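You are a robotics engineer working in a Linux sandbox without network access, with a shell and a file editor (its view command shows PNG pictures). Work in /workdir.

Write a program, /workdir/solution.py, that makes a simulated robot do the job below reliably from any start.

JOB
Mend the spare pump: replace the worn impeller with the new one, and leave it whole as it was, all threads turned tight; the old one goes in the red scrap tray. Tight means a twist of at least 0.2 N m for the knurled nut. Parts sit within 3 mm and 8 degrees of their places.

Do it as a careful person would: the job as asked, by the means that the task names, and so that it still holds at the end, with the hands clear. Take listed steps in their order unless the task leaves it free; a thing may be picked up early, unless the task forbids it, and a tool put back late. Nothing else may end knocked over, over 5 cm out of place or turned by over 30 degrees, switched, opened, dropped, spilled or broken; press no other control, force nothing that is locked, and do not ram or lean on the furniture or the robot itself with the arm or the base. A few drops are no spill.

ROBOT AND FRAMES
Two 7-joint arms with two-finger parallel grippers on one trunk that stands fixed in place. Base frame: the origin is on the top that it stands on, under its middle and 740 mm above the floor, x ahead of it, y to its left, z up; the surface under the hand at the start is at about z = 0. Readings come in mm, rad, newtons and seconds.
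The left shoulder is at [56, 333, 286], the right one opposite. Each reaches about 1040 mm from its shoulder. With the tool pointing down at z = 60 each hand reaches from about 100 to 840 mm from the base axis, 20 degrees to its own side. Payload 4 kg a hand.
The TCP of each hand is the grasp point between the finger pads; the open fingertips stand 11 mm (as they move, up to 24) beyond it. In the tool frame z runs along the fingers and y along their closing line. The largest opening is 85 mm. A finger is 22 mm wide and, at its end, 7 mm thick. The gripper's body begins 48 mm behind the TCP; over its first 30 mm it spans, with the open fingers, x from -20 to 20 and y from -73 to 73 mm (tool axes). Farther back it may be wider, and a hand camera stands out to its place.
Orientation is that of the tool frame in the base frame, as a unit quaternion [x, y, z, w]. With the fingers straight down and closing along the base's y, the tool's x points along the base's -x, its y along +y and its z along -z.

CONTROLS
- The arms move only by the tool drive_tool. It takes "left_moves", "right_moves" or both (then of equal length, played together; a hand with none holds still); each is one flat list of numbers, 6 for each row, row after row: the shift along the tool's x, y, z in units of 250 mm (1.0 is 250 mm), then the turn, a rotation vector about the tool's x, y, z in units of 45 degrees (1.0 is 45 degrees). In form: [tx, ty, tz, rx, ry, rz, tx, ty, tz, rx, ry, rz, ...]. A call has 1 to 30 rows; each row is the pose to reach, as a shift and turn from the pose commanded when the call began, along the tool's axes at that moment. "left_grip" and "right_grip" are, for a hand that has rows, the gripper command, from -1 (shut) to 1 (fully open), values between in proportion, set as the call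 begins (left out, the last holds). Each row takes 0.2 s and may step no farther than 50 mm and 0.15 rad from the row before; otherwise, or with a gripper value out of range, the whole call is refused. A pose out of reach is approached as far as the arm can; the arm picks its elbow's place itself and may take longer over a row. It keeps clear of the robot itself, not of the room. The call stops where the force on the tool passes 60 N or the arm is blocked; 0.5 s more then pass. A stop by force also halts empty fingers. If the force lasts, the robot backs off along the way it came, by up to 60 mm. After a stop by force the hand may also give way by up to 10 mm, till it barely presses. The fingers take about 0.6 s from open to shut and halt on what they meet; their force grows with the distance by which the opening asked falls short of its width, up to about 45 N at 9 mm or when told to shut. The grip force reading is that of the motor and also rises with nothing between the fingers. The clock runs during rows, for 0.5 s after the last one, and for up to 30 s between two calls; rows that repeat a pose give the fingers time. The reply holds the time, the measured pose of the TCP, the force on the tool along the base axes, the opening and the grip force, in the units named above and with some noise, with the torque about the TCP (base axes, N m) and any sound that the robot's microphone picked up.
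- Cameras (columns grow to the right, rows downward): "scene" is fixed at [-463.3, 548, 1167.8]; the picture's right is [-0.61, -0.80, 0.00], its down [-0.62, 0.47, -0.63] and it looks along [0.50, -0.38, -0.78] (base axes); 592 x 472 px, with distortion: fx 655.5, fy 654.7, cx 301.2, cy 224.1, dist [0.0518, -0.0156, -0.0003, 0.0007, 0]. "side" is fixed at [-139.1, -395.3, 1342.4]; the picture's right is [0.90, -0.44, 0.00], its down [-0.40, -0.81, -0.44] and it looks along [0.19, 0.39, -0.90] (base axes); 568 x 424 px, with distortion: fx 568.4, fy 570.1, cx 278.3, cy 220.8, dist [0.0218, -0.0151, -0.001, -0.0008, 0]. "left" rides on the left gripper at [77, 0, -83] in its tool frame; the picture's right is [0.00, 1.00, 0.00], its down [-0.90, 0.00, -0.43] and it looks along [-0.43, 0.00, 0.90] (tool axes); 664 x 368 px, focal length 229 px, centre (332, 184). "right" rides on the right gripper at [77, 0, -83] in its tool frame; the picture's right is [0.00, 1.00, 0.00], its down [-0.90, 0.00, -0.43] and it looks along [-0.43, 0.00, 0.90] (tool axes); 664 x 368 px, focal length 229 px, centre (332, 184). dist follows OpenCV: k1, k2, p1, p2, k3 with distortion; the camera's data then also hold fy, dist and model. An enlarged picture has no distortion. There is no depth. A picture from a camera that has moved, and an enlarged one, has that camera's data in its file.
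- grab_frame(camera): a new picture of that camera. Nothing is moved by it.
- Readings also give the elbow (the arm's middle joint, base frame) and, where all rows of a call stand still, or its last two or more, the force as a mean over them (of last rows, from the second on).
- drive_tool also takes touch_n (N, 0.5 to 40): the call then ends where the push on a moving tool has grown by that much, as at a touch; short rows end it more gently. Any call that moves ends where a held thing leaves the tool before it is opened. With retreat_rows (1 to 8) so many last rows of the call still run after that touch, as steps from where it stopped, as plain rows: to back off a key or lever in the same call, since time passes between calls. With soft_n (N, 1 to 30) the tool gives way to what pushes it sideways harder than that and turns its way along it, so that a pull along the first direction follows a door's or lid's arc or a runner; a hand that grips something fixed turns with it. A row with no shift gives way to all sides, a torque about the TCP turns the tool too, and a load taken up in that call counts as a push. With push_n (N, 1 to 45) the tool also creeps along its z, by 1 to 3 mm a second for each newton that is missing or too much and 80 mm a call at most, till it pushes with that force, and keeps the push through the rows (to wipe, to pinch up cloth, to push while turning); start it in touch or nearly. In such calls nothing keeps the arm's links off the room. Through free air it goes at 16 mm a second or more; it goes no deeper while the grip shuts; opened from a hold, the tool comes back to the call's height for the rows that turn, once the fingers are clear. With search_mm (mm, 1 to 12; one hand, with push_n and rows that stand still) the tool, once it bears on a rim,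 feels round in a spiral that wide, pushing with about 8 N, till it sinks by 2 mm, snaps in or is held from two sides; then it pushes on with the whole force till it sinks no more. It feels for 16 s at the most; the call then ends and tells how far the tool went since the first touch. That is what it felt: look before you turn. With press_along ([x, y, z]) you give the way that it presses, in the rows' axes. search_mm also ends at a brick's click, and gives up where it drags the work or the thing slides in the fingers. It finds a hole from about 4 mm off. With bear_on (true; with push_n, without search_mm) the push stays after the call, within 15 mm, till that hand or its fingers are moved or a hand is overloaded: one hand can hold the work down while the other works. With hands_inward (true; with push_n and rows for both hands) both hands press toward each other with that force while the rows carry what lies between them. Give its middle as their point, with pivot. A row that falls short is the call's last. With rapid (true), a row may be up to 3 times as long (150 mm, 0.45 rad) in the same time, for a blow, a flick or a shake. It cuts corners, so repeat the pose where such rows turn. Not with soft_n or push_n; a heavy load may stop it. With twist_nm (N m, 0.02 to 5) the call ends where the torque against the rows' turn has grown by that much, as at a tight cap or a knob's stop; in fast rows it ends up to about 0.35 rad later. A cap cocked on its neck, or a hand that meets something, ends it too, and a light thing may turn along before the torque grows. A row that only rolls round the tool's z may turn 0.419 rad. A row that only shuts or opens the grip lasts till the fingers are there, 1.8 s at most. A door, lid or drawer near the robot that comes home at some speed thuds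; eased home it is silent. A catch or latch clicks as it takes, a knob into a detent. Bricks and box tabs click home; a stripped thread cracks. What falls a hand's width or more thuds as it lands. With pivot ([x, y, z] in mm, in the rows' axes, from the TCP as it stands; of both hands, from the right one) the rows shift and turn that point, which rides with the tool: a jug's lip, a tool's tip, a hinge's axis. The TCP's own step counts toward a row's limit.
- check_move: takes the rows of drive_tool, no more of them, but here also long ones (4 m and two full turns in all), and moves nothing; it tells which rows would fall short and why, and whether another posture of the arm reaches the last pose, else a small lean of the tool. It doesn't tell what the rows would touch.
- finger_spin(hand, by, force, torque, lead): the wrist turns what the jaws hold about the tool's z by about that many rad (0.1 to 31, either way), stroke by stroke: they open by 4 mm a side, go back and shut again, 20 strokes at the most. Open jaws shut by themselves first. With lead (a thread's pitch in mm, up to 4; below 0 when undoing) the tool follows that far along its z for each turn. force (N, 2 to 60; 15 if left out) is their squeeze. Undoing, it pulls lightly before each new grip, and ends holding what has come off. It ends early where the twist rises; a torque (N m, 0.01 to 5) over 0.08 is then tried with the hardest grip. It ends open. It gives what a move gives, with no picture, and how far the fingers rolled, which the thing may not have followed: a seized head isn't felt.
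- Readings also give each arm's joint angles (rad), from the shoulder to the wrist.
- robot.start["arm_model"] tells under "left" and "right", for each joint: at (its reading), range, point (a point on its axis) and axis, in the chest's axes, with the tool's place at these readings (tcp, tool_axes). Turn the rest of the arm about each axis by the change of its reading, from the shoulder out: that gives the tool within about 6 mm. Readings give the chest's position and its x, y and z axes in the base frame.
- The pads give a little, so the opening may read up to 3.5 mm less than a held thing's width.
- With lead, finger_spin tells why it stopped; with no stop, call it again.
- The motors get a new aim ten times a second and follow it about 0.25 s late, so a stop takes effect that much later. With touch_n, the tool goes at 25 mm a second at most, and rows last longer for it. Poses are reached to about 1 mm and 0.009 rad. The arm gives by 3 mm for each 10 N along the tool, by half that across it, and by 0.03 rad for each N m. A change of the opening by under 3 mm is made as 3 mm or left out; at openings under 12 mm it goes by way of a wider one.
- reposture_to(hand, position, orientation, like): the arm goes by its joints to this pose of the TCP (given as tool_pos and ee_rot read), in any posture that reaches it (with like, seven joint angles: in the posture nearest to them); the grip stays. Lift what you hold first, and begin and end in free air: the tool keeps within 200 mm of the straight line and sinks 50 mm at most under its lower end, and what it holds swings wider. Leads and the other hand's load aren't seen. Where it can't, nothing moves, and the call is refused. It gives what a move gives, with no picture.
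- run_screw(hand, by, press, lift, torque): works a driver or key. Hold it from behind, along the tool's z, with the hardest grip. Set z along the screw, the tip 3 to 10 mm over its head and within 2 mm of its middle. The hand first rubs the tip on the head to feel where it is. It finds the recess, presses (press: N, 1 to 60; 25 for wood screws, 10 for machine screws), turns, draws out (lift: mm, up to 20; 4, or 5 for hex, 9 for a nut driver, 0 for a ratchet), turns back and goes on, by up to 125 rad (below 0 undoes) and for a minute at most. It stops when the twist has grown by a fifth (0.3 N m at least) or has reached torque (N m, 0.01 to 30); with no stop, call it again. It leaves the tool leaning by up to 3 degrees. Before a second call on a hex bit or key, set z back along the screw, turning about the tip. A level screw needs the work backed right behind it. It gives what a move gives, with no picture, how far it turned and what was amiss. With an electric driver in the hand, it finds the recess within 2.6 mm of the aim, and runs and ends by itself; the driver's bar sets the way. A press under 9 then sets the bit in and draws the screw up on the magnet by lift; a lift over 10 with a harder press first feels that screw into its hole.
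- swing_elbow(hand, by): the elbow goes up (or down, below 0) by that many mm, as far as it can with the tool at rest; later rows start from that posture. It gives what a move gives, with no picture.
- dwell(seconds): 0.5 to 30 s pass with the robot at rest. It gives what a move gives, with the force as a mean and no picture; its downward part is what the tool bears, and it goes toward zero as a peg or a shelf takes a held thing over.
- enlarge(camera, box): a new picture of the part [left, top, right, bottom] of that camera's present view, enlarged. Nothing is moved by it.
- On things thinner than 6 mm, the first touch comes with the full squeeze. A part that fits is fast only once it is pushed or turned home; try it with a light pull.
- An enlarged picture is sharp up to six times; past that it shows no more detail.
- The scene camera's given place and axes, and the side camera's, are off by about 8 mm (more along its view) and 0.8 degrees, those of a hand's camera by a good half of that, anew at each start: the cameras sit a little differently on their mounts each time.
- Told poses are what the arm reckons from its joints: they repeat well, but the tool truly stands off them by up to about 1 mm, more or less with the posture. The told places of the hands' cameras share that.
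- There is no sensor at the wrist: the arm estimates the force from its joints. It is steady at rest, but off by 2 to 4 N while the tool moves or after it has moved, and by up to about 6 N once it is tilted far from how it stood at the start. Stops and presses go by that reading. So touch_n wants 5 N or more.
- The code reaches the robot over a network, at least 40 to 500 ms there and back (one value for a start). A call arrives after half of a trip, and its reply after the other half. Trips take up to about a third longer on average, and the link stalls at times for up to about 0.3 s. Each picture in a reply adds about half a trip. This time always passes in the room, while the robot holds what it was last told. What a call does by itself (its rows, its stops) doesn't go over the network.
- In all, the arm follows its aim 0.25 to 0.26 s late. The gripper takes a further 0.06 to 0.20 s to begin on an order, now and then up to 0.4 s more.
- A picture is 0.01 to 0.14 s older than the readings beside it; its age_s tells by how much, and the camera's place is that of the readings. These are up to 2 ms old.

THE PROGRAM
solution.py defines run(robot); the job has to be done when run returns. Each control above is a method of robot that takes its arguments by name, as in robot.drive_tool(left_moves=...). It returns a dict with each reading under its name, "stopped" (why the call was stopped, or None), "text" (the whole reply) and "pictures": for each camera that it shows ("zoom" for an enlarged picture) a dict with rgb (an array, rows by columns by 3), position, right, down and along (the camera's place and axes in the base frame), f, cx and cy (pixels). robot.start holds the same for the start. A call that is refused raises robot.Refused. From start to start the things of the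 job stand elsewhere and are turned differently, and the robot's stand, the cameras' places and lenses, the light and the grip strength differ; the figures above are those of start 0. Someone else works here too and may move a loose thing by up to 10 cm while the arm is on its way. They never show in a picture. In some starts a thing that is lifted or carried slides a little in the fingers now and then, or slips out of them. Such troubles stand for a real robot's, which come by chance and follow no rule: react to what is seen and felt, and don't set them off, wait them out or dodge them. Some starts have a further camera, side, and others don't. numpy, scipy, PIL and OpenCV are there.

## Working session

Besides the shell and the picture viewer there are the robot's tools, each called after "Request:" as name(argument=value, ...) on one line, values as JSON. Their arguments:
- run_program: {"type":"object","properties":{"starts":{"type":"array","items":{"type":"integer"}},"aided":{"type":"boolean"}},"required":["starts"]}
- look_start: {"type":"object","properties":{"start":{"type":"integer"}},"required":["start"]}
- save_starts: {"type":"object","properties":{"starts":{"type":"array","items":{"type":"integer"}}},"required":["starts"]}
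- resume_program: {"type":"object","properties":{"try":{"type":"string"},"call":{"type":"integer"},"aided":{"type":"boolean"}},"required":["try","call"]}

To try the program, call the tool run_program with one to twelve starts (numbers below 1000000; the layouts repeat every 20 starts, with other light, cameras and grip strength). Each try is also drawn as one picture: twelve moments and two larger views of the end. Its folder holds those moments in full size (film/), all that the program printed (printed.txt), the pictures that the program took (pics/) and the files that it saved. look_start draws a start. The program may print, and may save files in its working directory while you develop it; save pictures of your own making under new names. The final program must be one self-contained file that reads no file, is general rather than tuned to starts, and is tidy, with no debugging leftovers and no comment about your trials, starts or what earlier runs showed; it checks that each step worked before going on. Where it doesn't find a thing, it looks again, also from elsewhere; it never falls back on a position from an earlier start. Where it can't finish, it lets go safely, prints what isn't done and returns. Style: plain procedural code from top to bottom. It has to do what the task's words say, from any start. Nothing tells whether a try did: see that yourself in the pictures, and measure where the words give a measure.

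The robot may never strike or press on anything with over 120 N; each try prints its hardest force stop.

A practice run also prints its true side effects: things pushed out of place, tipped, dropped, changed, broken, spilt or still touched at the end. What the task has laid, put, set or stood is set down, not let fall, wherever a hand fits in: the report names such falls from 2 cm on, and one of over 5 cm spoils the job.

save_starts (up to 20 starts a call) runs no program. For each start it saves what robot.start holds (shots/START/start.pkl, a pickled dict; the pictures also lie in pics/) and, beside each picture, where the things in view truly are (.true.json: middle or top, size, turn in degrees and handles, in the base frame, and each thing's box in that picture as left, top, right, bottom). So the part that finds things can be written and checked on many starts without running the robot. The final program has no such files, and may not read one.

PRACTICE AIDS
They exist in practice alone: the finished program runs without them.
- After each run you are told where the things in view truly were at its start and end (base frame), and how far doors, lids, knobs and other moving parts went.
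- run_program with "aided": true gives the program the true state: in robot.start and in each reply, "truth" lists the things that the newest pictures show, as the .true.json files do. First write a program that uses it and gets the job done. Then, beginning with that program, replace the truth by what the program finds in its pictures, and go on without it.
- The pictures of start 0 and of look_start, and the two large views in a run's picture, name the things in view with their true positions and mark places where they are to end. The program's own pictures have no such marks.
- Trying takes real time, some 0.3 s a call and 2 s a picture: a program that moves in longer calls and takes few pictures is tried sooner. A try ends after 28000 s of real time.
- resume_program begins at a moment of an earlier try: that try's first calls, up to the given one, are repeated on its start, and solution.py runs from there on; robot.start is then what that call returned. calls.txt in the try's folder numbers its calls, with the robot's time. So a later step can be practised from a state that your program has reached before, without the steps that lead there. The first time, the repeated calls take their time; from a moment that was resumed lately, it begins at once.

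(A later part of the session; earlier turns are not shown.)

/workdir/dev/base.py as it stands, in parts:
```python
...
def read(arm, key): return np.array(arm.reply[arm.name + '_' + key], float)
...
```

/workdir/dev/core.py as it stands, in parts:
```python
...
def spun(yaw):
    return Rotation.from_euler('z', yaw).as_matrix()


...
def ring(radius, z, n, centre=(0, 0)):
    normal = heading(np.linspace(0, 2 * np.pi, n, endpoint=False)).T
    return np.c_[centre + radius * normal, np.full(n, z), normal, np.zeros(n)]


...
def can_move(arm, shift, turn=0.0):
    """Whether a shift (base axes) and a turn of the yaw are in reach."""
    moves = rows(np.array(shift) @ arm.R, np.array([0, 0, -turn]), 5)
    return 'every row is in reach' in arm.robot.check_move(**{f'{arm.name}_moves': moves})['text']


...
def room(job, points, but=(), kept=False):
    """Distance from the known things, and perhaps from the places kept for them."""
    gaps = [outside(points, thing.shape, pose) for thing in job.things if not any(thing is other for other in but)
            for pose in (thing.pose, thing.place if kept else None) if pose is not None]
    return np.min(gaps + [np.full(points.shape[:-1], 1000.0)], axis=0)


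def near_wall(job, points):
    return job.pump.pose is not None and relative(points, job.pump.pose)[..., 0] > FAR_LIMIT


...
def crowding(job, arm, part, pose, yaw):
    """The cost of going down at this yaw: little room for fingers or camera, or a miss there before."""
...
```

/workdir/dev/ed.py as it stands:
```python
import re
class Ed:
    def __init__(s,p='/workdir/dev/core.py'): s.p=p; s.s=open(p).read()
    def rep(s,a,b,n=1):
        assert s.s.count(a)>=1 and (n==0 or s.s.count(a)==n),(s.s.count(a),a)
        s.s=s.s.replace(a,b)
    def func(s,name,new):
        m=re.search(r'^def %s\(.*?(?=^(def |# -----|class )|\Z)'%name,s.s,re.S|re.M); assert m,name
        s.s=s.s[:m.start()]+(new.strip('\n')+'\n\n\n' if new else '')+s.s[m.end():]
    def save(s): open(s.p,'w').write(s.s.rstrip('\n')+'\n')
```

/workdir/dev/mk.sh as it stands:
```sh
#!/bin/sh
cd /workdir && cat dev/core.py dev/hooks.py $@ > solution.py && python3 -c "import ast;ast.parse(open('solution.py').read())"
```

```bash
cd /workdir; python -m pyflakes dev/core.py 2>&1 | head; awk 'length>120{print NR": "length}' dev/core.py; python - <<'E'
import ast,re
src=open('dev/core.py').read()
t=ast.parse(src)
names=[n.name for n in t.body if isinstance(n,(ast.FunctionDef,ast.ClassDef))]
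for n in t.body:
    if isinstance(n,ast.Assign):
        for x in ast.walk(n.targets[0]):
            if isinstance(x,ast.Name): names.append(x.id)
    if isinstance(n,(ast.Import,ast.ImportFrom)):
        names+= [a.asname or a.name for a in n.names]
for n in names:
    c=len(re.findall(r'\b'+re.escape(n)+r'\b',src))
    if c<2: print('unused',n)
# unused args / locals
for f in t.body:
    if isinstance(f,ast.FunctionDef):
        loads={x.id for x in ast.walk(f) if isinstance(x,ast.Name) and isinstance(x.ctx,ast.Load)}
        st={x.id for x in ast.walk(f) if isinstance(x,ast.Name) and isinstance(x.ctx,ast.Store)}|{a.arg for a in f.args.args}
        u=st-loads-{'_'}
        if u: print(f.name,u)
E
cat dev/hooks.py; cat dev/brief.py; ls runs | tail -5; df -h /workdir | tail -1
```

```text
python3.13: No module named pyflakes
402: 130
528: 121
681: 122
943: 124
1260: 123
search {'score'}


# ======================= development hooks (not part of the final program)
import pickle as _pk, traceback as _tb, copy as _cp
np.set_printoptions(precision=1, suppress=True, linewidth=250, floatmode='fixed')
_D = Record(n=0, truth=[], fits=[], log=open('log.txt', 'w'), depth=0, clock=0, job=None)
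def _log(*a):
    print('%4d %6.1f' % (_D.n, _D.clock), ' ' * _D.depth, *a, file=_D.log, flush=True)
def _fmt(p):
    return 'None' if p is None else '[%.1f %.1f %.1f %.1f]' % (*p[:3], np.degrees(wrap(p[3])) if len(p) > 3 else 0)
class _Proxy:
    def __init__(s, r): s._r = r; s.start = r.start; s.Refused = r.Refused
    def __getattr__(s, name):
        def call(**kw):
            _D.n += 1
            try: rep = getattr(s._r, name)(**kw)
            except s._r.Refused as e:
                _D.n -= 1
                _log('REFUSED', name, str(e)[:200], {k: v for k, v in kw.items() if k in ('hand', 'position')}); raise
            _D.clock = rep.get('clock', _D.clock)
            if rep.get('truth'): _D.truth = rep['truth']
            if name == 'check_move':
                if 'every row is in reach' not in rep['text']: _log('check', rep['text'][:220])
            elif name not in ('enlarge', 'grab_frame'):
                h = kw.get('hand') or ('left' if 'left_moves' in kw else 'right')
                R = Rotation.from_quat(rep[h + '_ee_rot']).as_matrix(); j = rep[h + '_joint angles']
                opt = {k: (round(v, 2) if isinstance(v, float) else v) for k, v in kw.items() if not k.endswith('moves') and k not in ('hand', 'position', 'orientation', 'like')}
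                mv = kw.get(h + '_moves')
                extra = {k[:60]: str(v)[:110] for k, v in rep.items() if not k.startswith(('left_', 'right_', 'chest', 'left joints', 'right joints', 'stopped in')) and k not in ('text', 'truth', 'pictures', 'clock', 'stopped')}
                _log('.', h[0], name[:5], (np.r_[np.array(mv[-6:-3]) * 250, mv[-1] * 45] if mv else ''), opt or '', '->', np.array(rep[h + '_tool_pos']), 'y%.1f' % np.degrees(np.arctan2(-R[0, 1], R[1, 1])), 'F', np.array(rep[h + '_ft_force']), 'T%.2f' % rep[h + '_wrist_torque'][2], 'w%.1f' % rep[h + '_grip_width'], 'j%.1f/%.1f' % (j[2], j[6]), (rep['stopped'] or '')[:110], extra or '')
            return rep
        return call
def _nm(shape): return {56: 'nut', 48: 'cover', 44: 'plate', 32: 'impeller', 0: 'pump'}[getattr(shape, 'seat', 0)]
def _true(shape, pose):
    best = None
    for t in _D.truth:
        if _nm(shape).replace('pump', 'plate') in t['name'] and 'centre' in t:
            c = np.array([*t['centre'][:2], t['foot_top_z'][0], np.radians(t['yaw'] + 90)])
            if shape is COVER: c[:2] += 10 * heading(c[3])
            if best is None or apart(c, pose) < apart(best[0], pose): best = (c, t.get('tilt'))
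    return best
_fit = fit
def fit(view, shape, guess, reach, turn=np.pi, free_height=False):
    pose, score = _fit(view, shape, guess, reach, turn, free_height)
    t = _true(shape, pose); e = ''
    if t:
        d = pose - t[0]; d[3] = wrap(d[3], shape.period) if shape.period else 0
        e = 'err %s tilt %s' % (_fmt(d), t[1])
    _log('fit', _nm(shape) + ('/%.1f' % shape.tilt if getattr(shape, 'tilt', 0) else ''), 'guess', _fmt(guess), '->', _fmt(pose), 'score %.2f' % score, 'z' * free_height, e)
    arm = min(_D.job.arms, key=lambda a: np.linalg.norm(measured(a)[0] - view.tool[0]))
    _D.fits.append(dict(n=_D.n, shape=_nm(shape).upper(), model=shape, guess=guess.copy(), reach=reach, turn=turn, free=free_height, pose=pose.copy(), score=score, truth=t, tool=view.tool, opening=view.opening, mount=arm.mount.copy(), wood=arm.wood, held=arm.load is not None))
    return pose, score
_inspect, _search = best_match, search
def search(views, shapes, guess, reach, turn=np.pi, heights=(0,), count=1):
    if len(views) > 1 or len(shapes) > 1: _D.last = dict(views=[{k: v for k, v in vars(w).items() if k != 'tone'} for w in views], guess=guess, reach=reach, heights=heights)
    return _search(views, shapes, guess, reach, turn, heights, count)
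def best_match(job, part, p, reach, heights, z):
    import time; t0 = time.process_time(); _D.last = None
    r = _inspect(job, part, p, reach, heights, z)
    t = r[1] and _true(part.kind, r[2])
    _log('inspect', part.name, np.array(p[:2]), len(heights), '-> %.2f' % r[0], r[1] and '%.1f' % r[1].tilt, _fmt(r[2]), 'true', t and _fmt(t[0]), t and t[1], '%.0fs' % (time.process_time() - t0))
    if _D.last: _pk.dump(dict(_D.last, part=[i for i, q in enumerate(job.parts) if q is part][0], poses=[q.pose for q in job.parts], pump=job.pump.pose, truth=_D.truth, wood=[a.wood for a in job.arms]), open('insp_%04d.pkl' % _D.n, 'wb'))
    return r
def _load(path, robot):
    st = _pk.load(open(path, 'rb')); global make_arm
    def make_arm(robot, name):
        a = Record(**[x for x in st['arms'] if x['name'] == name][0]); a.robot = robot; a.load = None; a.reply = robot.start
        resync(a); a.parked = a.p[2] > 460; a.lean = 0.0
        return a
    job = _make_job(robot); job.bare, job.clearance, job.checked = st['bare'], st['clearance'], st['checked']
    for t, p, q in zip(job.things, st['poses'], st['places']): t.pose, t.place = p, q
    _D.job = job; return job
def _traced(name):
    f = globals()[name]
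    def g(*a, **k):
        _log('>', name, *[x.name if hasattr(x, 'name') else _fmt(x) if isinstance(x, np.ndarray) and x.ndim == 1 and len(x) > 2 else x if isinstance(x, (float, int)) else '' for x in a])
        _D.depth += 1
        try: r = f(*a, **k)
        except Exception as e:
            _log('!', name, repr(e)[:150]); raise
        finally: _D.depth -= 1
        if r is not None: _log('<', name, r.name if hasattr(r, 'name') else _fmt(r) if isinstance(r, np.ndarray) else r)
        if name == 'calibrate': _log('mount', a[1].mount[:3], np.degrees(a[1].mount[3:]), 'pump', _fmt(a[1].pump))
        if name == 'look_at_load': _log('offset', _fmt(a[0].offset))
        if name in ('locate_work', 'take_off', 'scrap', 'put_in', 'fasten'): _save(name)
        return r
    globals()[name] = g
def _save(tag):
    j = _D.job
    _pk.dump(_D.fits, open('fits.pkl', 'wb'))
    st = dict(n=_D.n, bare=j.bare, clearance=j.clearance, checked=j.checked, poses=[t.pose for t in j.things], places=[t.place for t in j.things],
              arms=[{k: v for k, v in vars(a).items() if k not in ('robot', 'load')} for a in j.arms])
    _pk.dump(st, open('state_%04d_%s.pkl' % (_D.n, tag), 'wb'))
for _n in 'locate_work calibrate find recognise free_place grip look_at_load set_down recover pick_up take_off scrap insert put_in unscrew screw_down fasten see_tray lower lay_in_tray locate turn_up'.split():
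    if _n in globals(): _traced(_n)
_make_job = make_job
def make_job(robot):
    _D.job = _make_job(robot); return _D.job
_run = run
def run(robot):
    try: _run(_Proxy(robot))
    except Exception:
        _log(_tb.format_exc()); print(_tb.format_exc()[-160:])
    finally:
        if _D.job: _save('end')
        print('calls', _D.n, 'clock', _D.clock)
import sys,glob,re,collections
for r in sys.argv[1:]:
  for d in sorted(glob.glob('/workdir/runs/'+r)):
    ev=[]
    for l in open(d+'/log.txt'):
        t=l.split()
        if len(t)<4 or not t[0].isdigit(): continue
        b=' '.join(t[2:])
        if b.startswith('!') and 'Lost' in b: ev.append(t[0]+':SLIP')
        elif b.startswith('< ') and b.endswith('False') and t[3]!='recognise': ev.append(t[0]+':'+t[3])
        elif b.startswith('> find') or b.startswith('> recover'): ev.append(t[0]+':'+t[3]+'-'+t[-1])
        elif b.startswith('REFUSED'): ev.append(t[0]+':ref')
        elif 'search_mm' in b: ev.append(t[0]+':search')
        elif re.search(r'sound|heard|crack|thud|left the',b): ev.append(t[0]+':SOUND')
        elif 'passed its limit' in b or 'blocked' in b: ev.append(t[0]+':STOP')
    print(d.split('/')[-1],' '.join(ev))
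034_start131
034_start141
034_start142
034_start147
034_start149
/dev/vda        252G   11G   71G  13% /
```

```bash
cd /workdir/dev; python - <<'E'
from ed import Ed
e=Ed()
e.rep("""    flanks = [[*(side * r * aside), z] for r, low, high in shape.solid for side in (-1, 1) for z in np.arange(low + 1, high, 1.5)]
""","""    flanks = [[*(side * r * aside), z] for r, low, high in shape.solid for side in (-1, 1)
              for z in np.arange(low + 1, high, 1.5)]
""",1)
e.rep("""    points = (ring(0.7 * radius, (low + high) / 2, 24)[:, :3] @ shape.turn.T + shape.origin) @ spun(pose[3]).T + pose[:3]
""","""    circle = ring(0.7 * radius, (low + high) / 2, 24)[:, :3] @ shape.turn.T + shape.origin
    points = circle @ spun(pose[3]).T + pose[:3]
""",1)
e.rep("""    guesses = [guess for _, guess in matches if room(job, guess, but=[thing, job.tray]) > 0 and not near_wall(job, guess)]
""","""    guesses = [guess for _, guess in matches
               if room(job, guess, but=[thing, job.tray]) > 0 and not near_wall(job, guess)]
""",1)
e.rep("""    return best + np.array(sorted(turns, key=lambda turn: crowding(job, arm, part, pose, best + turn) + weight * abs(turn)))
""","""    turns = sorted(turns, key=lambda turn: crowding(job, arm, part, pose, best + turn) + weight * abs(turn))
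    return best + np.array(turns)
""",1)
e.rep("""    return [arm.yaw + next((sign * turn for turn in (2.5, 2.0, 1.5, 1.0, 0.5) if can_move(arm, (0, 0, 0), sign * turn)), 0)
            for sign in (-1, 1)]
""","""    turns = np.array([2.5, 2.0, 1.5, 1.0, 0.5])
    return [arm.yaw + next((turn for turn in sign * turns if can_move(arm, (0, 0, 0), turn)), 0) for sign in (-1, 1)]
""",1)
e.save()
E
cd ..; awk 'length>120{print NR": "length}' dev/core.py; cp dev/core.py solution.py; python -c "import solution"
```

```text
(no output)
```

Request:
run_program(starts=[200,201,202,203,204,205,206,207,208,209,210,211])

```text
start 200: the program ran to its end; ended at 1209 s after 645 calls; force stops 0; side effects: none; picture: runs/035_start200/film.png
truly, at the start (base frame, mm): new impeller middle [49.0, 183.0, 13.0], turned 33.0 degrees; wear plate middle [210.0, 50.0, 53.0], turned -90.0 degrees; pump cover middle [200.0, 50.0, 66.0], turned -90.0 degrees; knurled nut middle [237.0, 3.0, 63.0], turned -90.0 degrees; knurled nut middle [237.0, 97.0, 63.0], turned -90.0 degrees; knurled nut middle [156.0, 50.0, 63.0], turned -90.0 degrees; worn impeller middle [210.0, 50.0, 45.0], turned -90.0 degrees; red scrap tray top [190.0, -220.0, 4.0], turned -90.0 degrees; leaflet middle [499.0, 138.0, 133.0], turned -86.0 degrees; parts box middle [560.0, 490.0, 58.0], turned -85.0 degrees; scrap tray middle [190.0, -220.0, 15.0], turned -90.0 degrees
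truly, at the end (base frame, mm): new impeller middle [210.0, 50.0, 45.0], turned 0.0 degrees; wear plate middle [210.0, 50.0, 53.0], turned -90.0 degrees; pump cover middle [200.0, 50.0, 66.0], turned -90.0 degrees; knurled nut middle [237.0, 3.0, 63.0], turned 4.0 degrees; knurled nut middle [237.0, 97.0, 63.0], turned -4.0 degrees; knurled nut middle [156.0, 50.0, 63.0], turned 16.0 degrees; worn impeller middle [191.0, -223.0, 17.0], turned -105.0 degrees; red scrap tray top [190.0, -220.0, 4.0], turned -90.0 degrees
The pump is mended.

start 201: the program ran to its end; ended at 1288 s after 755 calls; force stops 0; side effects: none; picture: runs/035_start201/film.png
truly, at the start (base frame, mm): new impeller middle [51.0, 122.0, 13.0], turned -166.0 degrees; wear plate middle [160.0, 200.0, 53.0], turned -90.0 degrees; pump cover middle [150.0, 200.0, 66.0], turned -90.0 degrees; knurled nut middle [187.0, 153.0, 63.0], turned -90.0 degrees; knurled nut middle [187.0, 247.0, 63.0], turned -90.0 degrees; knurled nut middle [106.0, 200.0, 63.0], turned -90.0 degrees; worn impeller middle [160.0, 200.0, 45.0], turned -90.0 degrees; red scrap tray top [140.0, -70.0, 4.0], turned -90.0 degrees; leaflet middle [462.0, 185.0, 133.0], turned -81.0 degrees; parts box middle [510.0, 640.0, 58.0], turned -85.0 degrees; scrap tray middle [140.0, -70.0, 15.0], turned -90.0 degrees
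truly, at the end (base frame, mm): new impeller middle [160.0, 200.0, 45.0], turned 180.0 degrees; wear plate middle [160.0, 201.0, 53.0], turned -89.0 degrees; pump cover middle [150.0, 200.0, 66.0], turned -90.0 degrees; knurled nut middle [187.0, 153.0, 63.0], turned 8.0 degrees; knurled nut middle [187.0, 247.0, 63.0], turned -48.0 degrees; knurled nut middle [106.0, 200.0, 63.0], turned -17.0 degrees; worn impeller middle [142.0, -67.0, 17.0], turned -97.0 degrees; red scrap tray top [140.0, -70.0, 4.0], turned -90.0 degrees
The pump is mended.

start 202: the program ran to its end; ended at 1314 s after 716 calls; force stops 0; side effects: none; picture: runs/035_start202/film.png
truly, at the start (base frame, mm): new impeller middle [205.0, 98.0, 13.0], turned -63.0 degrees; wear plate middle [260.0, -200.0, 53.0], turned -90.0 degrees; pump cover middle [250.0, -200.0, 66.0], turned -90.0 degrees; knurled nut middle [287.0, -247.0, 63.0], turned -90.0 degrees; knurled nut middle [287.0, -153.0, 63.0], turned -90.0 degrees; knurled nut middle [206.0, -200.0, 63.0], turned -90.0 degrees; worn impeller middle [260.0, -200.0, 45.0], turned -90.0 degrees; red scrap tray top [240.0, -470.0, 4.0], turned -90.0 degrees; leaflet middle [568.0, -264.0, 133.0], turned -100.0 degrees; thread tape middle [620.0, -680.0, 8.0], turned -90.0 degrees; scrap tray middle [240.0, -470.0, 15.0], turned -90.0 degrees; parts box middle [610.0, 240.0, 58.0], turned -85.0 degrees
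truly, at the end (base frame, mm): new impeller middle [260.0, -200.0, 45.0], turned -90.0 degrees; wear plate middle [261.0, -199.0, 53.0], turned -90.0 degrees; pump cover middle [251.0, -200.0, 66.0], turned -90.0 degrees; knurled nut middle [287.0, -247.0, 63.0], turned -149.0 degrees; knurled nut middle [287.0, -153.0, 63.0], turned -41.0 degrees; knurled nut middle [206.0, -200.0, 63.0], turned -29.0 degrees; worn impeller middle [249.0, -470.0, 17.0], turned -110.0 degrees; red scrap tray top [240.0, -470.0, 4.0], turned -90.0 degrees
The pump is mended.

start 203: the program ran to its end; ended at 1355 s after 720 calls; force stops 1, the hardest at 60 N; side effects: none; picture: runs/035_start203/film.png
truly, at the start (base frame, mm): new impeller middle [142.0, 188.0, 13.0], turned 124.0 degrees; wear plate middle [210.0, 50.0, 53.0], turned -90.0 degrees; pump cover middle [200.0, 50.0, 66.0], turned -90.0 degrees; knurled nut middle [237.0, 3.0, 63.0], turned -90.0 degrees; knurled nut middle [237.0, 97.0, 63.0], turned -90.0 degrees; knurled nut middle [156.0, 50.0, 63.0], turned -90.0 degrees; worn impeller middle [210.0, 50.0, 45.0], turned -90.0 degrees; red scrap tray top [190.0, -220.0, 4.0], turned -90.0 degrees; leaflet middle [520.0, -39.0, 133.0], turned -90.0 degrees; parts box middle [560.0, 490.0, 58.0], turned -85.0 degrees; scrap tray middle [190.0, -220.0, 15.0], turned -90.0 degrees; thread tape middle [570.0, -430.0, 8.0], turned -90.0 degrees
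truly, at the end (base frame, mm): new impeller middle [210.0, 49.0, 45.0], turned 90.0 degrees; wear plate middle [210.0, 50.0, 53.0], turned -90.0 degrees; pump cover middle [200.0, 50.0, 66.0], turned -90.0 degrees; knurled nut middle [237.0, 3.0, 63.0], turned 8.0 degrees; knurled nut middle [237.0, 97.0, 63.0], turned 4.0 degrees; knurled nut middle [156.0, 50.0, 63.0], turned 1.0 degrees; worn impeller middle [191.0, -223.0, 17.0], turned -105.0 degrees; red scrap tray top [190.0, -220.0, 4.0], turned -90.0 degrees
The pump is mended.

start 204: the program ran to its end; ended at 1204 s after 637 calls; force stops 0; side effects: none; picture: runs/035_start204/film.png
truly, at the start (base frame, mm): new impeller middle [321.0, 176.0, 13.0], turned -171.0 degrees; wear plate middle [210.0, 50.0, 53.0], turned -90.0 degrees; pump cover middle [200.0, 50.0, 66.0], turned -90.0 degrees; knurled nut middle [237.0, 3.0, 63.0], turned -90.0 degrees; knurled nut middle [237.0, 97.0, 63.0], turned -90.0 degrees; knurled nut middle [156.0, 50.0, 63.0], turned -90.0 degrees; worn impeller middle [210.0, 50.0, 45.0], turned -90.0 degrees; red scrap tray top [190.0, -220.0, 4.0], turned -90.0 degrees; leaflet middle [502.0, 4.0, 133.0], turned -95.0 degrees; parts box middle [560.0, 490.0, 58.0], turned -85.0 degrees; scrap tray middle [190.0, -220.0, 15.0], turned -90.0 degrees; thread tape middle [570.0, -430.0, 8.0], turned -90.0 degrees
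truly, at the end (base frame, mm): new impeller middle [210.0, 49.0, 45.0], turned -180.0 degrees; wear plate middle [210.0, 49.0, 53.0], turned -88.0 degrees; pump cover middle [200.0, 49.0, 66.0], turned -90.0 degrees; knurled nut middle [237.0, 3.0, 63.0], turned -4.0 degrees; knurled nut middle [237.0, 97.0, 63.0], turned 31.0 degrees; knurled nut middle [156.0, 50.0, 63.0], turned 1.0 degrees; worn impeller middle [191.0, -221.0, 17.0], turned -105.0 degrees; red scrap tray top [190.0, -220.0, 4.0], turned -90.0 degrees
The pump is mended.

start 205: the program ran to its end; ended at 1291 s after 677 calls; force stops 0; side effects: none; picture: runs/035_start205/film.png
truly, at the start (base frame, mm): new impeller middle [329.0, 434.0, 13.0], turned -163.0 degrees; wear plate middle [210.0, 200.0, 53.0], turned -90.0 degrees; pump cover middle [200.0, 200.0, 66.0], turned -90.0 degrees; knurled nut middle [237.0, 153.0, 63.0], turned -90.0 degrees; knurled nut middle [237.0, 247.0, 63.0], turned -90.0 degrees; knurled nut middle [156.0, 200.0, 63.0], turned -90.0 degrees; worn impeller middle [210.0, 200.0, 45.0], turned -90.0 degrees; red scrap tray top [190.0, -70.0, 4.0], turned -90.0 degrees; leaflet middle [499.0, 197.0, 133.0], turned -93.0 degrees; parts box middle [560.0, 640.0, 58.0], turned -85.0 degrees; scrap tray middle [190.0, -70.0, 15.0], turned -90.0 degrees
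truly, at the end (base frame, mm): new impeller middle [210.0, 200.0, 45.0], turned -179.0 degrees; wear plate middle [210.0, 200.0, 53.0], turned -90.0 degrees; pump cover middle [200.0, 200.0, 66.0], turned -90.0 degrees; knurled nut middle [237.0, 153.0, 63.0], turned -9.0 degrees; knurled nut middle [237.0, 247.0, 63.0], turned 1.0 degrees; knurled nut middle [156.0, 200.0, 63.0], turned 3.0 degrees; worn impeller middle [191.0, -66.0, 17.0], turned -101.0 degrees; red scrap tray top [190.0, -70.0, 4.0], turned -90.0 degrees
The pump is mended.

start 206: the program ran to its end; ended at 1286 s after 673 calls; force stops 0; side effects: none; picture: runs/035_start206/film.png
truly, at the start (base frame, mm): new impeller middle [179.0, 196.0, 13.0], turned 90.0 degrees; wear plate middle [210.0, 50.0, 53.0], turned -90.0 degrees; pump cover middle [200.0, 50.0, 66.0], turned -90.0 degrees; knurled nut middle [237.0, 3.0, 63.0], turned -90.0 degrees; knurled nut middle [237.0, 97.0, 63.0], turned -90.0 degrees; knurled nut middle [156.0, 50.0, 63.0], turned -90.0 degrees; worn impeller middle [210.0, 50.0, 45.0], turned -90.0 degrees; red scrap tray top [190.0, -220.0, 4.0], turned -90.0 degrees; leaflet middle [495.0, -69.0, 133.0], turned -96.0 degrees; parts box middle [560.0, 490.0, 58.0], turned -85.0 degrees; scrap tray middle [190.0, -220.0, 15.0], turned -90.0 degrees
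truly, at the end (base frame, mm): new impeller middle [210.0, 50.0, 45.0], turned 90.0 degrees; wear plate middle [211.0, 50.0, 53.0], turned -90.0 degrees; pump cover middle [201.0, 51.0, 66.0], turned -90.0 degrees; knurled nut middle [237.0, 3.0, 63.0], turned -5.0 degrees; knurled nut middle [237.0, 97.0, 63.0], turned -58.0 degrees; knurled nut middle [156.0, 50.0, 63.0], turned -3.0 degrees; worn impeller middle [191.0, -222.0, 17.0], turned -105.0 degrees; red scrap tray top [190.0, -220.0, 4.0], turned -90.0 degrees
The pump is mended.

start 207: the program ran to its end; ended at 1391 s after 665 calls; force stops 0; side effects: none; picture: runs/035_start207/film.png
truly, at the start (base frame, mm): new impeller middle [567.0, 372.0, 13.0], turned -170.0 degrees; wear plate middle [290.0, 134.0, 53.0], turned -135.0 degrees; pump cover middle [283.0, 141.0, 66.0], turned -135.0 degrees; knurled nut middle [276.0, 82.0, 63.0], turned -135.0 degrees; knurled nut middle [342.0, 148.0, 63.0], turned -135.0 degrees; knurled nut middle [252.0, 173.0, 63.0], turned -135.0 degrees; worn impeller middle [290.0, 134.0, 45.0], turned -135.0 degrees; red scrap tray top [209.0, 260.0, 4.0], turned 135.0 degrees; leaflet middle [512.0, -48.0, 133.0], turned -128.0 degrees; scrap tray middle [209.0, 260.0, 15.0], turned 135.0 degrees
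truly, at the end (base frame, mm): new impeller middle [290.0, 134.0, 45.0], turned 135.0 degrees; wear plate middle [290.0, 134.0, 53.0], turned -135.0 degrees; pump cover middle [283.0, 141.0, 66.0], turned -135.0 degrees; knurled nut middle [276.0, 82.0, 63.0], turned -53.0 degrees; knurled nut middle [342.0, 148.0, 63.0], turned -51.0 degrees; knurled nut middle [252.0, 173.0, 63.0], turned -42.0 degrees; worn impeller middle [217.0, 264.0, 17.0], turned -123.0 degrees; red scrap tray top [209.0, 260.0, 4.0], turned 135.0 degrees
The pump is mended.

start 208: the program ran to its end; ended at 1852 s after 818 calls; force stops 0; side effects: none; picture: runs/035_start208/film.png
truly, at the start (base frame, mm): new impeller middle [120.0, 1.0, 13.0], turned -98.0 degrees; wear plate middle [260.0, -200.0, 53.0], turned -90.0 degrees; pump cover middle [250.0, -200.0, 66.0], turned -90.0 degrees; knurled nut middle [287.0, -247.0, 63.0], turned -90.0 degrees; knurled nut middle [287.0, -153.0, 63.0], turned -90.0 degrees; knurled nut middle [206.0, -200.0, 63.0], turned -90.0 degrees; red scrap tray top [240.0, -470.0, 4.0], turned -90.0 degrees; leaflet middle [562.0, -157.0, 133.0], turned -91.0 degrees; thread tape middle [620.0, -680.0, 8.0], turned -90.0 degrees; scrap tray middle [240.0, -470.0, 15.0], turned -90.0 degrees; parts box middle [610.0, 240.0, 58.0], turned -85.0 degrees
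truly, at the end (base frame, mm): new impeller middle [260.0, -201.0, 45.0], turned -90.0 degrees; wear plate middle [260.0, -200.0, 53.0], turned -90.0 degrees; pump cover middle [250.0, -200.0, 66.0], turned -90.0 degrees; knurled nut middle [287.0, -247.0, 63.0], turned 91.0 degrees; knurled nut middle [287.0, -153.0, 63.0], turned -40.0 degrees; knurled nut middle [206.0, -200.0, 63.0], turned -5.0 degrees; worn impeller middle [250.0, -471.0, 17.0], turned -168.0 degrees; red scrap tray top [240.0, -470.0, 4.0], turned -90.0 degrees
The pump is mended.

start 209: the program ran to its end; ended at 1167 s after 667 calls; force stops 0; side effects: none; picture: runs/035_start209/film.png
truly, at the start (base frame, mm): new impeller middle [297.0, 102.0, 13.0], turned 48.0 degrees; wear plate middle [325.0, -170.0, 53.0], turned -45.0 degrees; pump cover middle [318.0, -177.0, 66.0], turned -45.0 degrees; knurled nut middle [377.0, -184.0, 63.0], turned -45.0 degrees; knurled nut middle [311.0, -118.0, 63.0], turned -45.0 degrees; knurled nut middle [287.0, -208.0, 63.0], turned -45.0 degrees; worn impeller middle [325.0, -170.0, 45.0], turned -45.0 degrees; red scrap tray top [502.0, -375.0, 4.0], turned -45.0 degrees; leaflet middle [573.0, -28.0, 133.0], turned -55.0 degrees; scrap tray middle [502.0, -375.0, 15.0], turned -45.0 degrees
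truly, at the end (base frame, mm): new impeller middle [325.0, -169.0, 45.0], turned 45.0 degrees; wear plate middle [326.0, -169.0, 53.0], turned -44.0 degrees; pump cover middle [319.0, -176.0, 66.0], turned -45.0 degrees; knurled nut middle [377.0, -184.0, 63.0], turned 39.0 degrees; knurled nut middle [311.0, -118.0, 63.0], turned 20.0 degrees; knurled nut middle [287.0, -208.0, 63.0], turned 175.0 degrees; worn impeller middle [510.0, -368.0, 17.0], turned -81.0 degrees; red scrap tray top [502.0, -375.0, 4.0], turned -45.0 degrees; parts box middle [262.0, 389.0, 58.0], turned -40.0 degrees
The pump is mended.

start 210: the program ran to its end; ended at 1286 s after 715 calls; force stops 0; side effects: none; picture: runs/035_start210/film.png
truly, at the start (base frame, mm): new impeller middle [199.0, 274.0, 13.0], turned 133.0 degrees; wear plate middle [210.0, 50.0, 53.0], turned -90.0 degrees; pump cover middle [200.0, 50.0, 66.0], turned -90.0 degrees; knurled nut middle [237.0, 3.0, 63.0], turned -90.0 degrees; knurled nut middle [237.0, 97.0, 63.0], turned -90.0 degrees; knurled nut middle [156.0, 50.0, 63.0], turned -90.0 degrees; worn impeller middle [210.0, 50.0, 45.0], turned -90.0 degrees; red scrap tray top [190.0, -220.0, 4.0], turned -90.0 degrees; parts box middle [560.0, 490.0, 58.0], turned -85.0 degrees; leaflet middle [499.0, 160.0, 133.0], turned -90.0 degrees; scrap tray middle [190.0, -220.0, 15.0], turned -90.0 degrees
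truly, at the end (base frame, mm): new impeller middle [210.0, 50.0, 45.0], turned 90.0 degrees; wear plate middle [210.0, 50.0, 53.0], turned -88.0 degrees; pump cover middle [200.0, 50.0, 66.0], turned -90.0 degrees; knurled nut middle [237.0, 3.0, 63.0], turned -91.0 degrees; knurled nut middle [237.0, 97.0, 63.0], turned -151.0 degrees; knurled nut middle [156.0, 50.0, 63.0], turned 22.0 degrees; worn impeller middle [191.0, -223.0, 17.0], turned -105.0 degrees; red scrap tray top [190.0, -220.0, 4.0], turned -90.0 degrees
The pump is mended.

start 211: the program ran to its end; ended at 1463 s after 718 calls; force stops 0; side effects: none; picture: runs/035_start211/film.png
truly, at the start (base frame, mm): new impeller middle [318.0, 496.0, 13.0], turned -111.0 degrees; wear plate middle [210.0, 250.0, 53.0], turned -90.0 degrees; pump cover middle [200.0, 250.0, 66.0], turned -90.0 degrees; knurled nut middle [237.0, 203.0, 63.0], turned -90.0 degrees; knurled nut middle [237.0, 297.0, 63.0], turned -90.0 degrees; knurled nut middle [156.0, 250.0, 63.0], turned -90.0 degrees; worn impeller middle [210.0, 250.0, 45.0], turned -90.0 degrees; red scrap tray top [190.0, -20.0, 4.0], turned -90.0 degrees; leaflet middle [543.0, 247.0, 133.0], turned -91.0 degrees; scrap tray middle [190.0, -20.0, 15.0], turned -90.0 degrees; parts box middle [560.0, 690.0, 58.0], turned -85.0 degrees
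truly, at the end (base frame, mm): new impeller middle [210.0, 250.0, 45.0], turned 180.0 degrees; wear plate middle [210.0, 250.0, 53.0], turned -90.0 degrees; pump cover middle [201.0, 250.0, 66.0], turned -90.0 degrees; knurled nut middle [237.0, 203.0, 63.0], turned 10.0 degrees; knurled nut middle [237.0, 297.0, 63.0], turned 7.0 degrees; knurled nut middle [156.0, 250.0, 63.0], turned -44.0 degrees; worn impeller middle [190.0, -17.0, 17.0], turned -98.0 degrees; red scrap tray top [190.0, -20.0, 4.0], turned -90.0 degrees
The pump is mended.
```

```bash
cd /workdir; ls runs/035_start203 | head; grep -n -i "stop\|force" runs/035_start203/calls.txt | grep -v -i twist | head -20; sed -n 1,8p runs/035_start203/calls.txt | cut -c1-250; cat dev/strokes.py
```

```text
calls.txt
film
film.png
pics
printed.txt
solution.py
1 0.8 s drive_tool
2 2.2 s drive_tool
3 11.1 s reposture_to
4 15.1 s reposture_to
5 15.8 s drive_tool
6 17.2 s drive_tool
7 25.2 s reposture_to
8 29.8 s reposture_to
import sys,glob,re
for d in sorted(glob.glob('runs/'+sys.argv[1])):
    out=[];prev=None
    for l in open(d+'/log.txt'):
        if '> screw_down' in l: out.append('|')
        m=re.search(r' y(-?[\d.]+) F.* T(-?[\d.]+) w',l)
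        if m:
            y=float(m[1])
            if 'twist_nm' in l:
                turn=float(re.search(r'\[([^\]]*)\]',l)[1].split()[-1])
                out.append(('%d'%((prev-y)%360) if 'stopped' in l else '.'))
            prev=y
    print(d[-7:],' '.join(out).replace('. ','.')[:230])
```

```bash
cd /workdir; cp dev/core.py dev/core_v9.py; dev/mk.sh; awk '{d=$2-p; p=$2; if(d>9) print $0, "dt=" d}' runs/035_start203/calls.txt | head -40
```

```text
28 75.9 s reposture_to dt=12.9
32 90.6 s reposture_to dt=12.9
53 143.0 s reposture_to dt=13
57 157.8 s reposture_to dt=12.9
426 818.9 s reposture_to dt=11.7
429 843.6 s reposture_to dt=24.5
433 862.1 s reposture_to dt=12.1
435 878.7 s reposture_to dt=16.6
```

View /workdir/runs/035_start203/film.png

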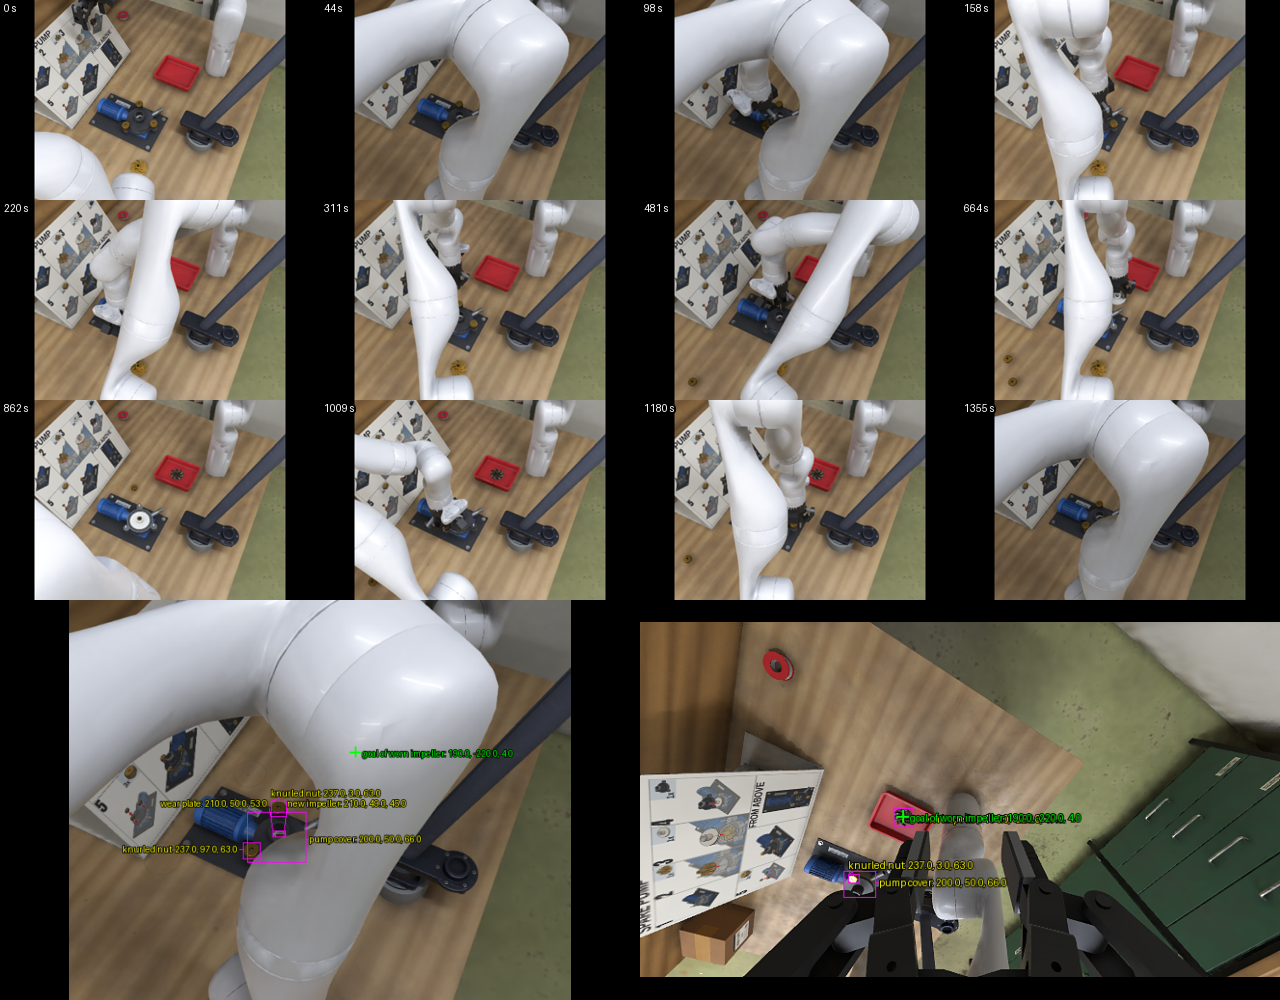

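Request:
run_program(starts=[203], aided=true)

```text
start 203: the program ran to its end; ended at 1171 s after 652 calls; force stops 0; side effects: none; picture: runs/036_start203/film.png
truly, at the start (base frame, mm): new impeller middle [142.0, 188.0, 13.0], turned 124.0 degrees; wear plate middle [210.0, 50.0, 53.0], turned -90.0 degrees; pump cover middle [200.0, 50.0, 66.0], turned -90.0 degrees; knurled nut middle [237.0, 3.0, 63.0], turned -90.0 degrees; knurled nut middle [237.0, 97.0, 63.0], turned -90.0 degrees; knurled nut middle [156.0, 50.0, 63.0], turned -90.0 degrees; worn impeller middle [210.0, 50.0, 45.0], turned -90.0 degrees; red scrap tray top [190.0, -220.0, 4.0], turned -90.0 degrees; leaflet middle [520.0, -39.0, 133.0], turned -90.0 degrees; parts box middle [560.0, 490.0, 58.0], turned -85.0 degrees; scrap tray middle [190.0, -220.0, 15.0], turned -90.0 degrees; thread tape middle [570.0, -430.0, 8.0], turned -90.0 degrees
truly, at the end (base frame, mm): new impeller middle [210.0, 50.0, 45.0], turned -180.0 degrees; wear plate middle [210.0, 50.0, 53.0], turned -90.0 degrees; pump cover middle [200.0, 50.0, 66.0], turned -90.0 degrees; knurled nut middle [237.0, 3.0, 63.0], turned 2.0 degrees; knurled nut middle [237.0, 97.0, 63.0], turned -25.0 degrees; knurled nut middle [156.0, 50.0, 63.0], turned -3.0 degrees; worn impeller middle [189.0, -223.0, 17.0], turned -105.0 degrees; red scrap tray top [190.0, -220.0, 4.0], turned -90.0 degrees
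The pump is mended.
calls 652 clock 1171.1
```

```bash
cd /workdir; sed -n 385,480p runs/035_start203/calls.txt | awk '{printf "%s:%s:%s ", $1,$2,substr($4,1,3)}'; echo; ls runs/035_start203/pics | grep -v json | awk -F_ '{printf "%s ", $1}' ; cat dev/sheet.py
```

```text
385:742.2:dri 386:742.2:enl 387:747.2:dri 388:747.3:enl 389:748.1:dri 390:749.1:dri 391:750.3:dri 392:752.0:rep 393:752.0:che 394:752.1:enl 395:754.5:dri 396:754.5:enl 397:755.5:dri 398:756.3:dri 399:757.0:dri 400:757.8:dri 401:760.7:dri 402:761.7:dri 403:762.7:dri 404:762.7:enl 405:765.4:rep 406:767.3:rep 407:773.5:rep 408:777.7:rep 409:777.8:che 410:778.9:dri 411:779.0:enl 412:783.8:dri 413:783.9:enl 414:785.1:dri 415:791.9:rep 416:792.0:che 417:792.7:dri 418:792.8:enl 419:793.7:dri 420:800.5:rep 421:800.5:enl 422:800.7:enl 423:807.0:rep 424:807.0:enl 425:807.2:enl 426:818.9:rep 427:818.9:enl 428:819.1:enl 429:843.6:rep 430:843.6:enl 431:850.0:rep 432:850.0:enl 433:862.1:rep 434:862.1:enl 435:878.7:rep 436:878.8:che 437:879.5:dri 438:879.5:enl 439:884.3:dri 440:884.4:enl 441:885.2:dri 442:886.0:dri 443:887.1:dri 444:888.3:dri 445:889.7:rep 446:891.9:rep 447:895.7:rep 448:897.5:rep 449:899.1:rep 450:899.1:che 451:899.2:enl 452:900.9:dri 453:901.0:enl 454:902.0:dri 455:902.8:dri 456:903.6:dri 457:906.8:dri 458:907.8:dri 459:908.8:dri 460:908.8:enl 461:911.3:rep 462:911.3:che 463:912.3:dri 464:912.3:enl 465:917.4:dri 466:917.5:enl 467:918.5:dri 468:919.8:dri 469:922.1:rep 470:922.2:che 471:922.2:enl 472:924.3:dri 473:924.4:enl 474:925.4:dri 475:926.1:dri 476:926.9:dri 477:927.6:dri 478:929.7:dri 479:930.6:dri 480:931.6:dri 
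000 000 000 000 016 017 018 027 030 033 036 039 041 044 047 049 051 063 065 068 071 073 076 078 081 083 086 087 090 092 095 097 104 106 171 180 182 243 254 256 319 330 333 339 341 349 363 365 372 381 383 389 392 397 399 400 411 413 419 421 428 432 434 440 442 450 458 460 465 468 469 471 472 475 476 478 480 483 487 489 500 502 510 514 516 521 523 531 596 601 603 613 615 624 679 686 688 695 697 704 707 709 717 773 import sys, glob
from PIL import Image, ImageDraw
def sheet(fs, out, cols=3, scale=1.0):
    ims=[Image.open(f).convert('RGB') for f in fs]
    ims=[i.resize((int(i.width*scale),int(i.height*scale)),Image.LANCZOS) if scale!=1 else i for i in ims]
    w=max(i.width for i in ims); h=max(i.height for i in ims)
    cols=min(cols,len(ims))
    W=Image.new('RGB',(cols*w,((len(ims)+cols-1)//cols)*h))
    for j,(f,im) in enumerate(zip(fs,ims)):
        W.paste(im,((j%cols)*w,(j//cols)*h)); ImageDraw.Draw(W).text(((j%cols)*w+3,(j//cols)*h+3),f.split('/')[-1],fill=(0,255,0))
    W.save(out)
if __name__=='__main__':
    cols=int(sys.argv[1]); scale=float(sys.argv[2])
    sheet(sys.argv[3:], 'view/s.png', cols, scale)
```

```bash
cd /workdir; cat > solution.py <<'E'
def run(robot):
    r = robot.start
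    print(r['stopped'], {k: r[k] for k in r if k.startswith('left_') and 'joint' not in k}, [ (k, str(r[k])[:80]) for k in r if not k.startswith(('left','right','chest')) and k not in ('text','pictures','arm_model','truth')])
E
python dev/sheet.py 3 0.6 runs/035_start203/pics/{469,471,472,475,478,487}_*.png 2>&1 | tail -1; ls runs/035_start203/pics | grep -v json | sed -n 50,75p | tr '\n' ' '
```

```text
381_zoom.png 383_zoom.png 389_zoom.png 392_zoom.png 397_zoom.png 399_zoom.png 400_zoom.png 411_zoom.png 413_zoom.png 419_zoom.png 421_zoom.png 428_zoom.png 432_zoom.png 434_zoom.png 440_zoom.png 442_zoom.png 450_zoom.png 458_zoom.png 460_zoom.png 465_zoom.png 468_zoom.png 469_zoom.png 471_zoom.png 472_zoom.png 475_zoom.png 476_zoom.png 
```

Request:
resume_program(try="035_start203", call=415)

```text
start 203: the program ran to its end; ended at 792 s after 0 calls; force stops 0; side effects: none; picture: runs/037_start203/film.png
truly, at the start (base frame, mm): new impeller middle [142.0, 188.0, 13.0], turned 124.0 degrees; wear plate middle [210.0, 50.0, 53.0], turned -90.0 degrees; pump cover middle [200.0, 50.0, 66.0], turned -90.0 degrees; knurled nut middle [237.0, 3.0, 63.0], turned -90.0 degrees; knurled nut middle [237.0, 97.0, 63.0], turned -90.0 degrees; knurled nut middle [156.0, 50.0, 63.0], turned -90.0 degrees; worn impeller middle [210.0, 50.0, 45.0], turned -90.0 degrees; red scrap tray top [190.0, -220.0, 4.0], turned -90.0 degrees; leaflet middle [520.0, -39.0, 133.0], turned -90.0 degrees; parts box middle [560.0, 490.0, 58.0], turned -85.0 degrees; scrap tray middle [190.0, -220.0, 15.0], turned -90.0 degrees; thread tape middle [570.0, -430.0, 8.0], turned -90.0 degrees
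truly, at the end (base frame, mm): new impeller middle [210.0, 49.0, 45.0], turned 90.0 degrees; wear plate middle [210.0, 51.0, 53.0], turned -90.0 degrees; pump cover middle [90.0, 626.0, 18.0], turned 100.0 degrees; knurled nut middle [424.0, 296.0, 8.0], turned 95.0 degrees; knurled nut middle [313.0, -84.0, 8.0], turned 10.0 degrees; knurled nut middle [361.0, 348.0, 8.0], turned 113.0 degrees; worn impeller middle [191.0, -223.0, 17.0], turned -105.0 degrees; red scrap tray top [190.0, -220.0, 4.0], turned -90.0 degrees; parts box middle [560.0, 490.0, 58.0], turned -85.0 degrees
None {'left_tool_pos': [143.8, 564.6, 138.0], 'left_ee_rot': [-0.092, 0.996, 0.002, 0.0], 'left_ft_force': [-0.6, 0.6, -0.7], 'left_wrist_torque': [-0.04, -0.16, 0.14], 'left_grip_width': 51.6, 'left_gripper_force': 0.1, 'left_elbow': [79.9, 389.9, 701.9]} [('stopped', 'None'), ('clock', '791.9')]
```

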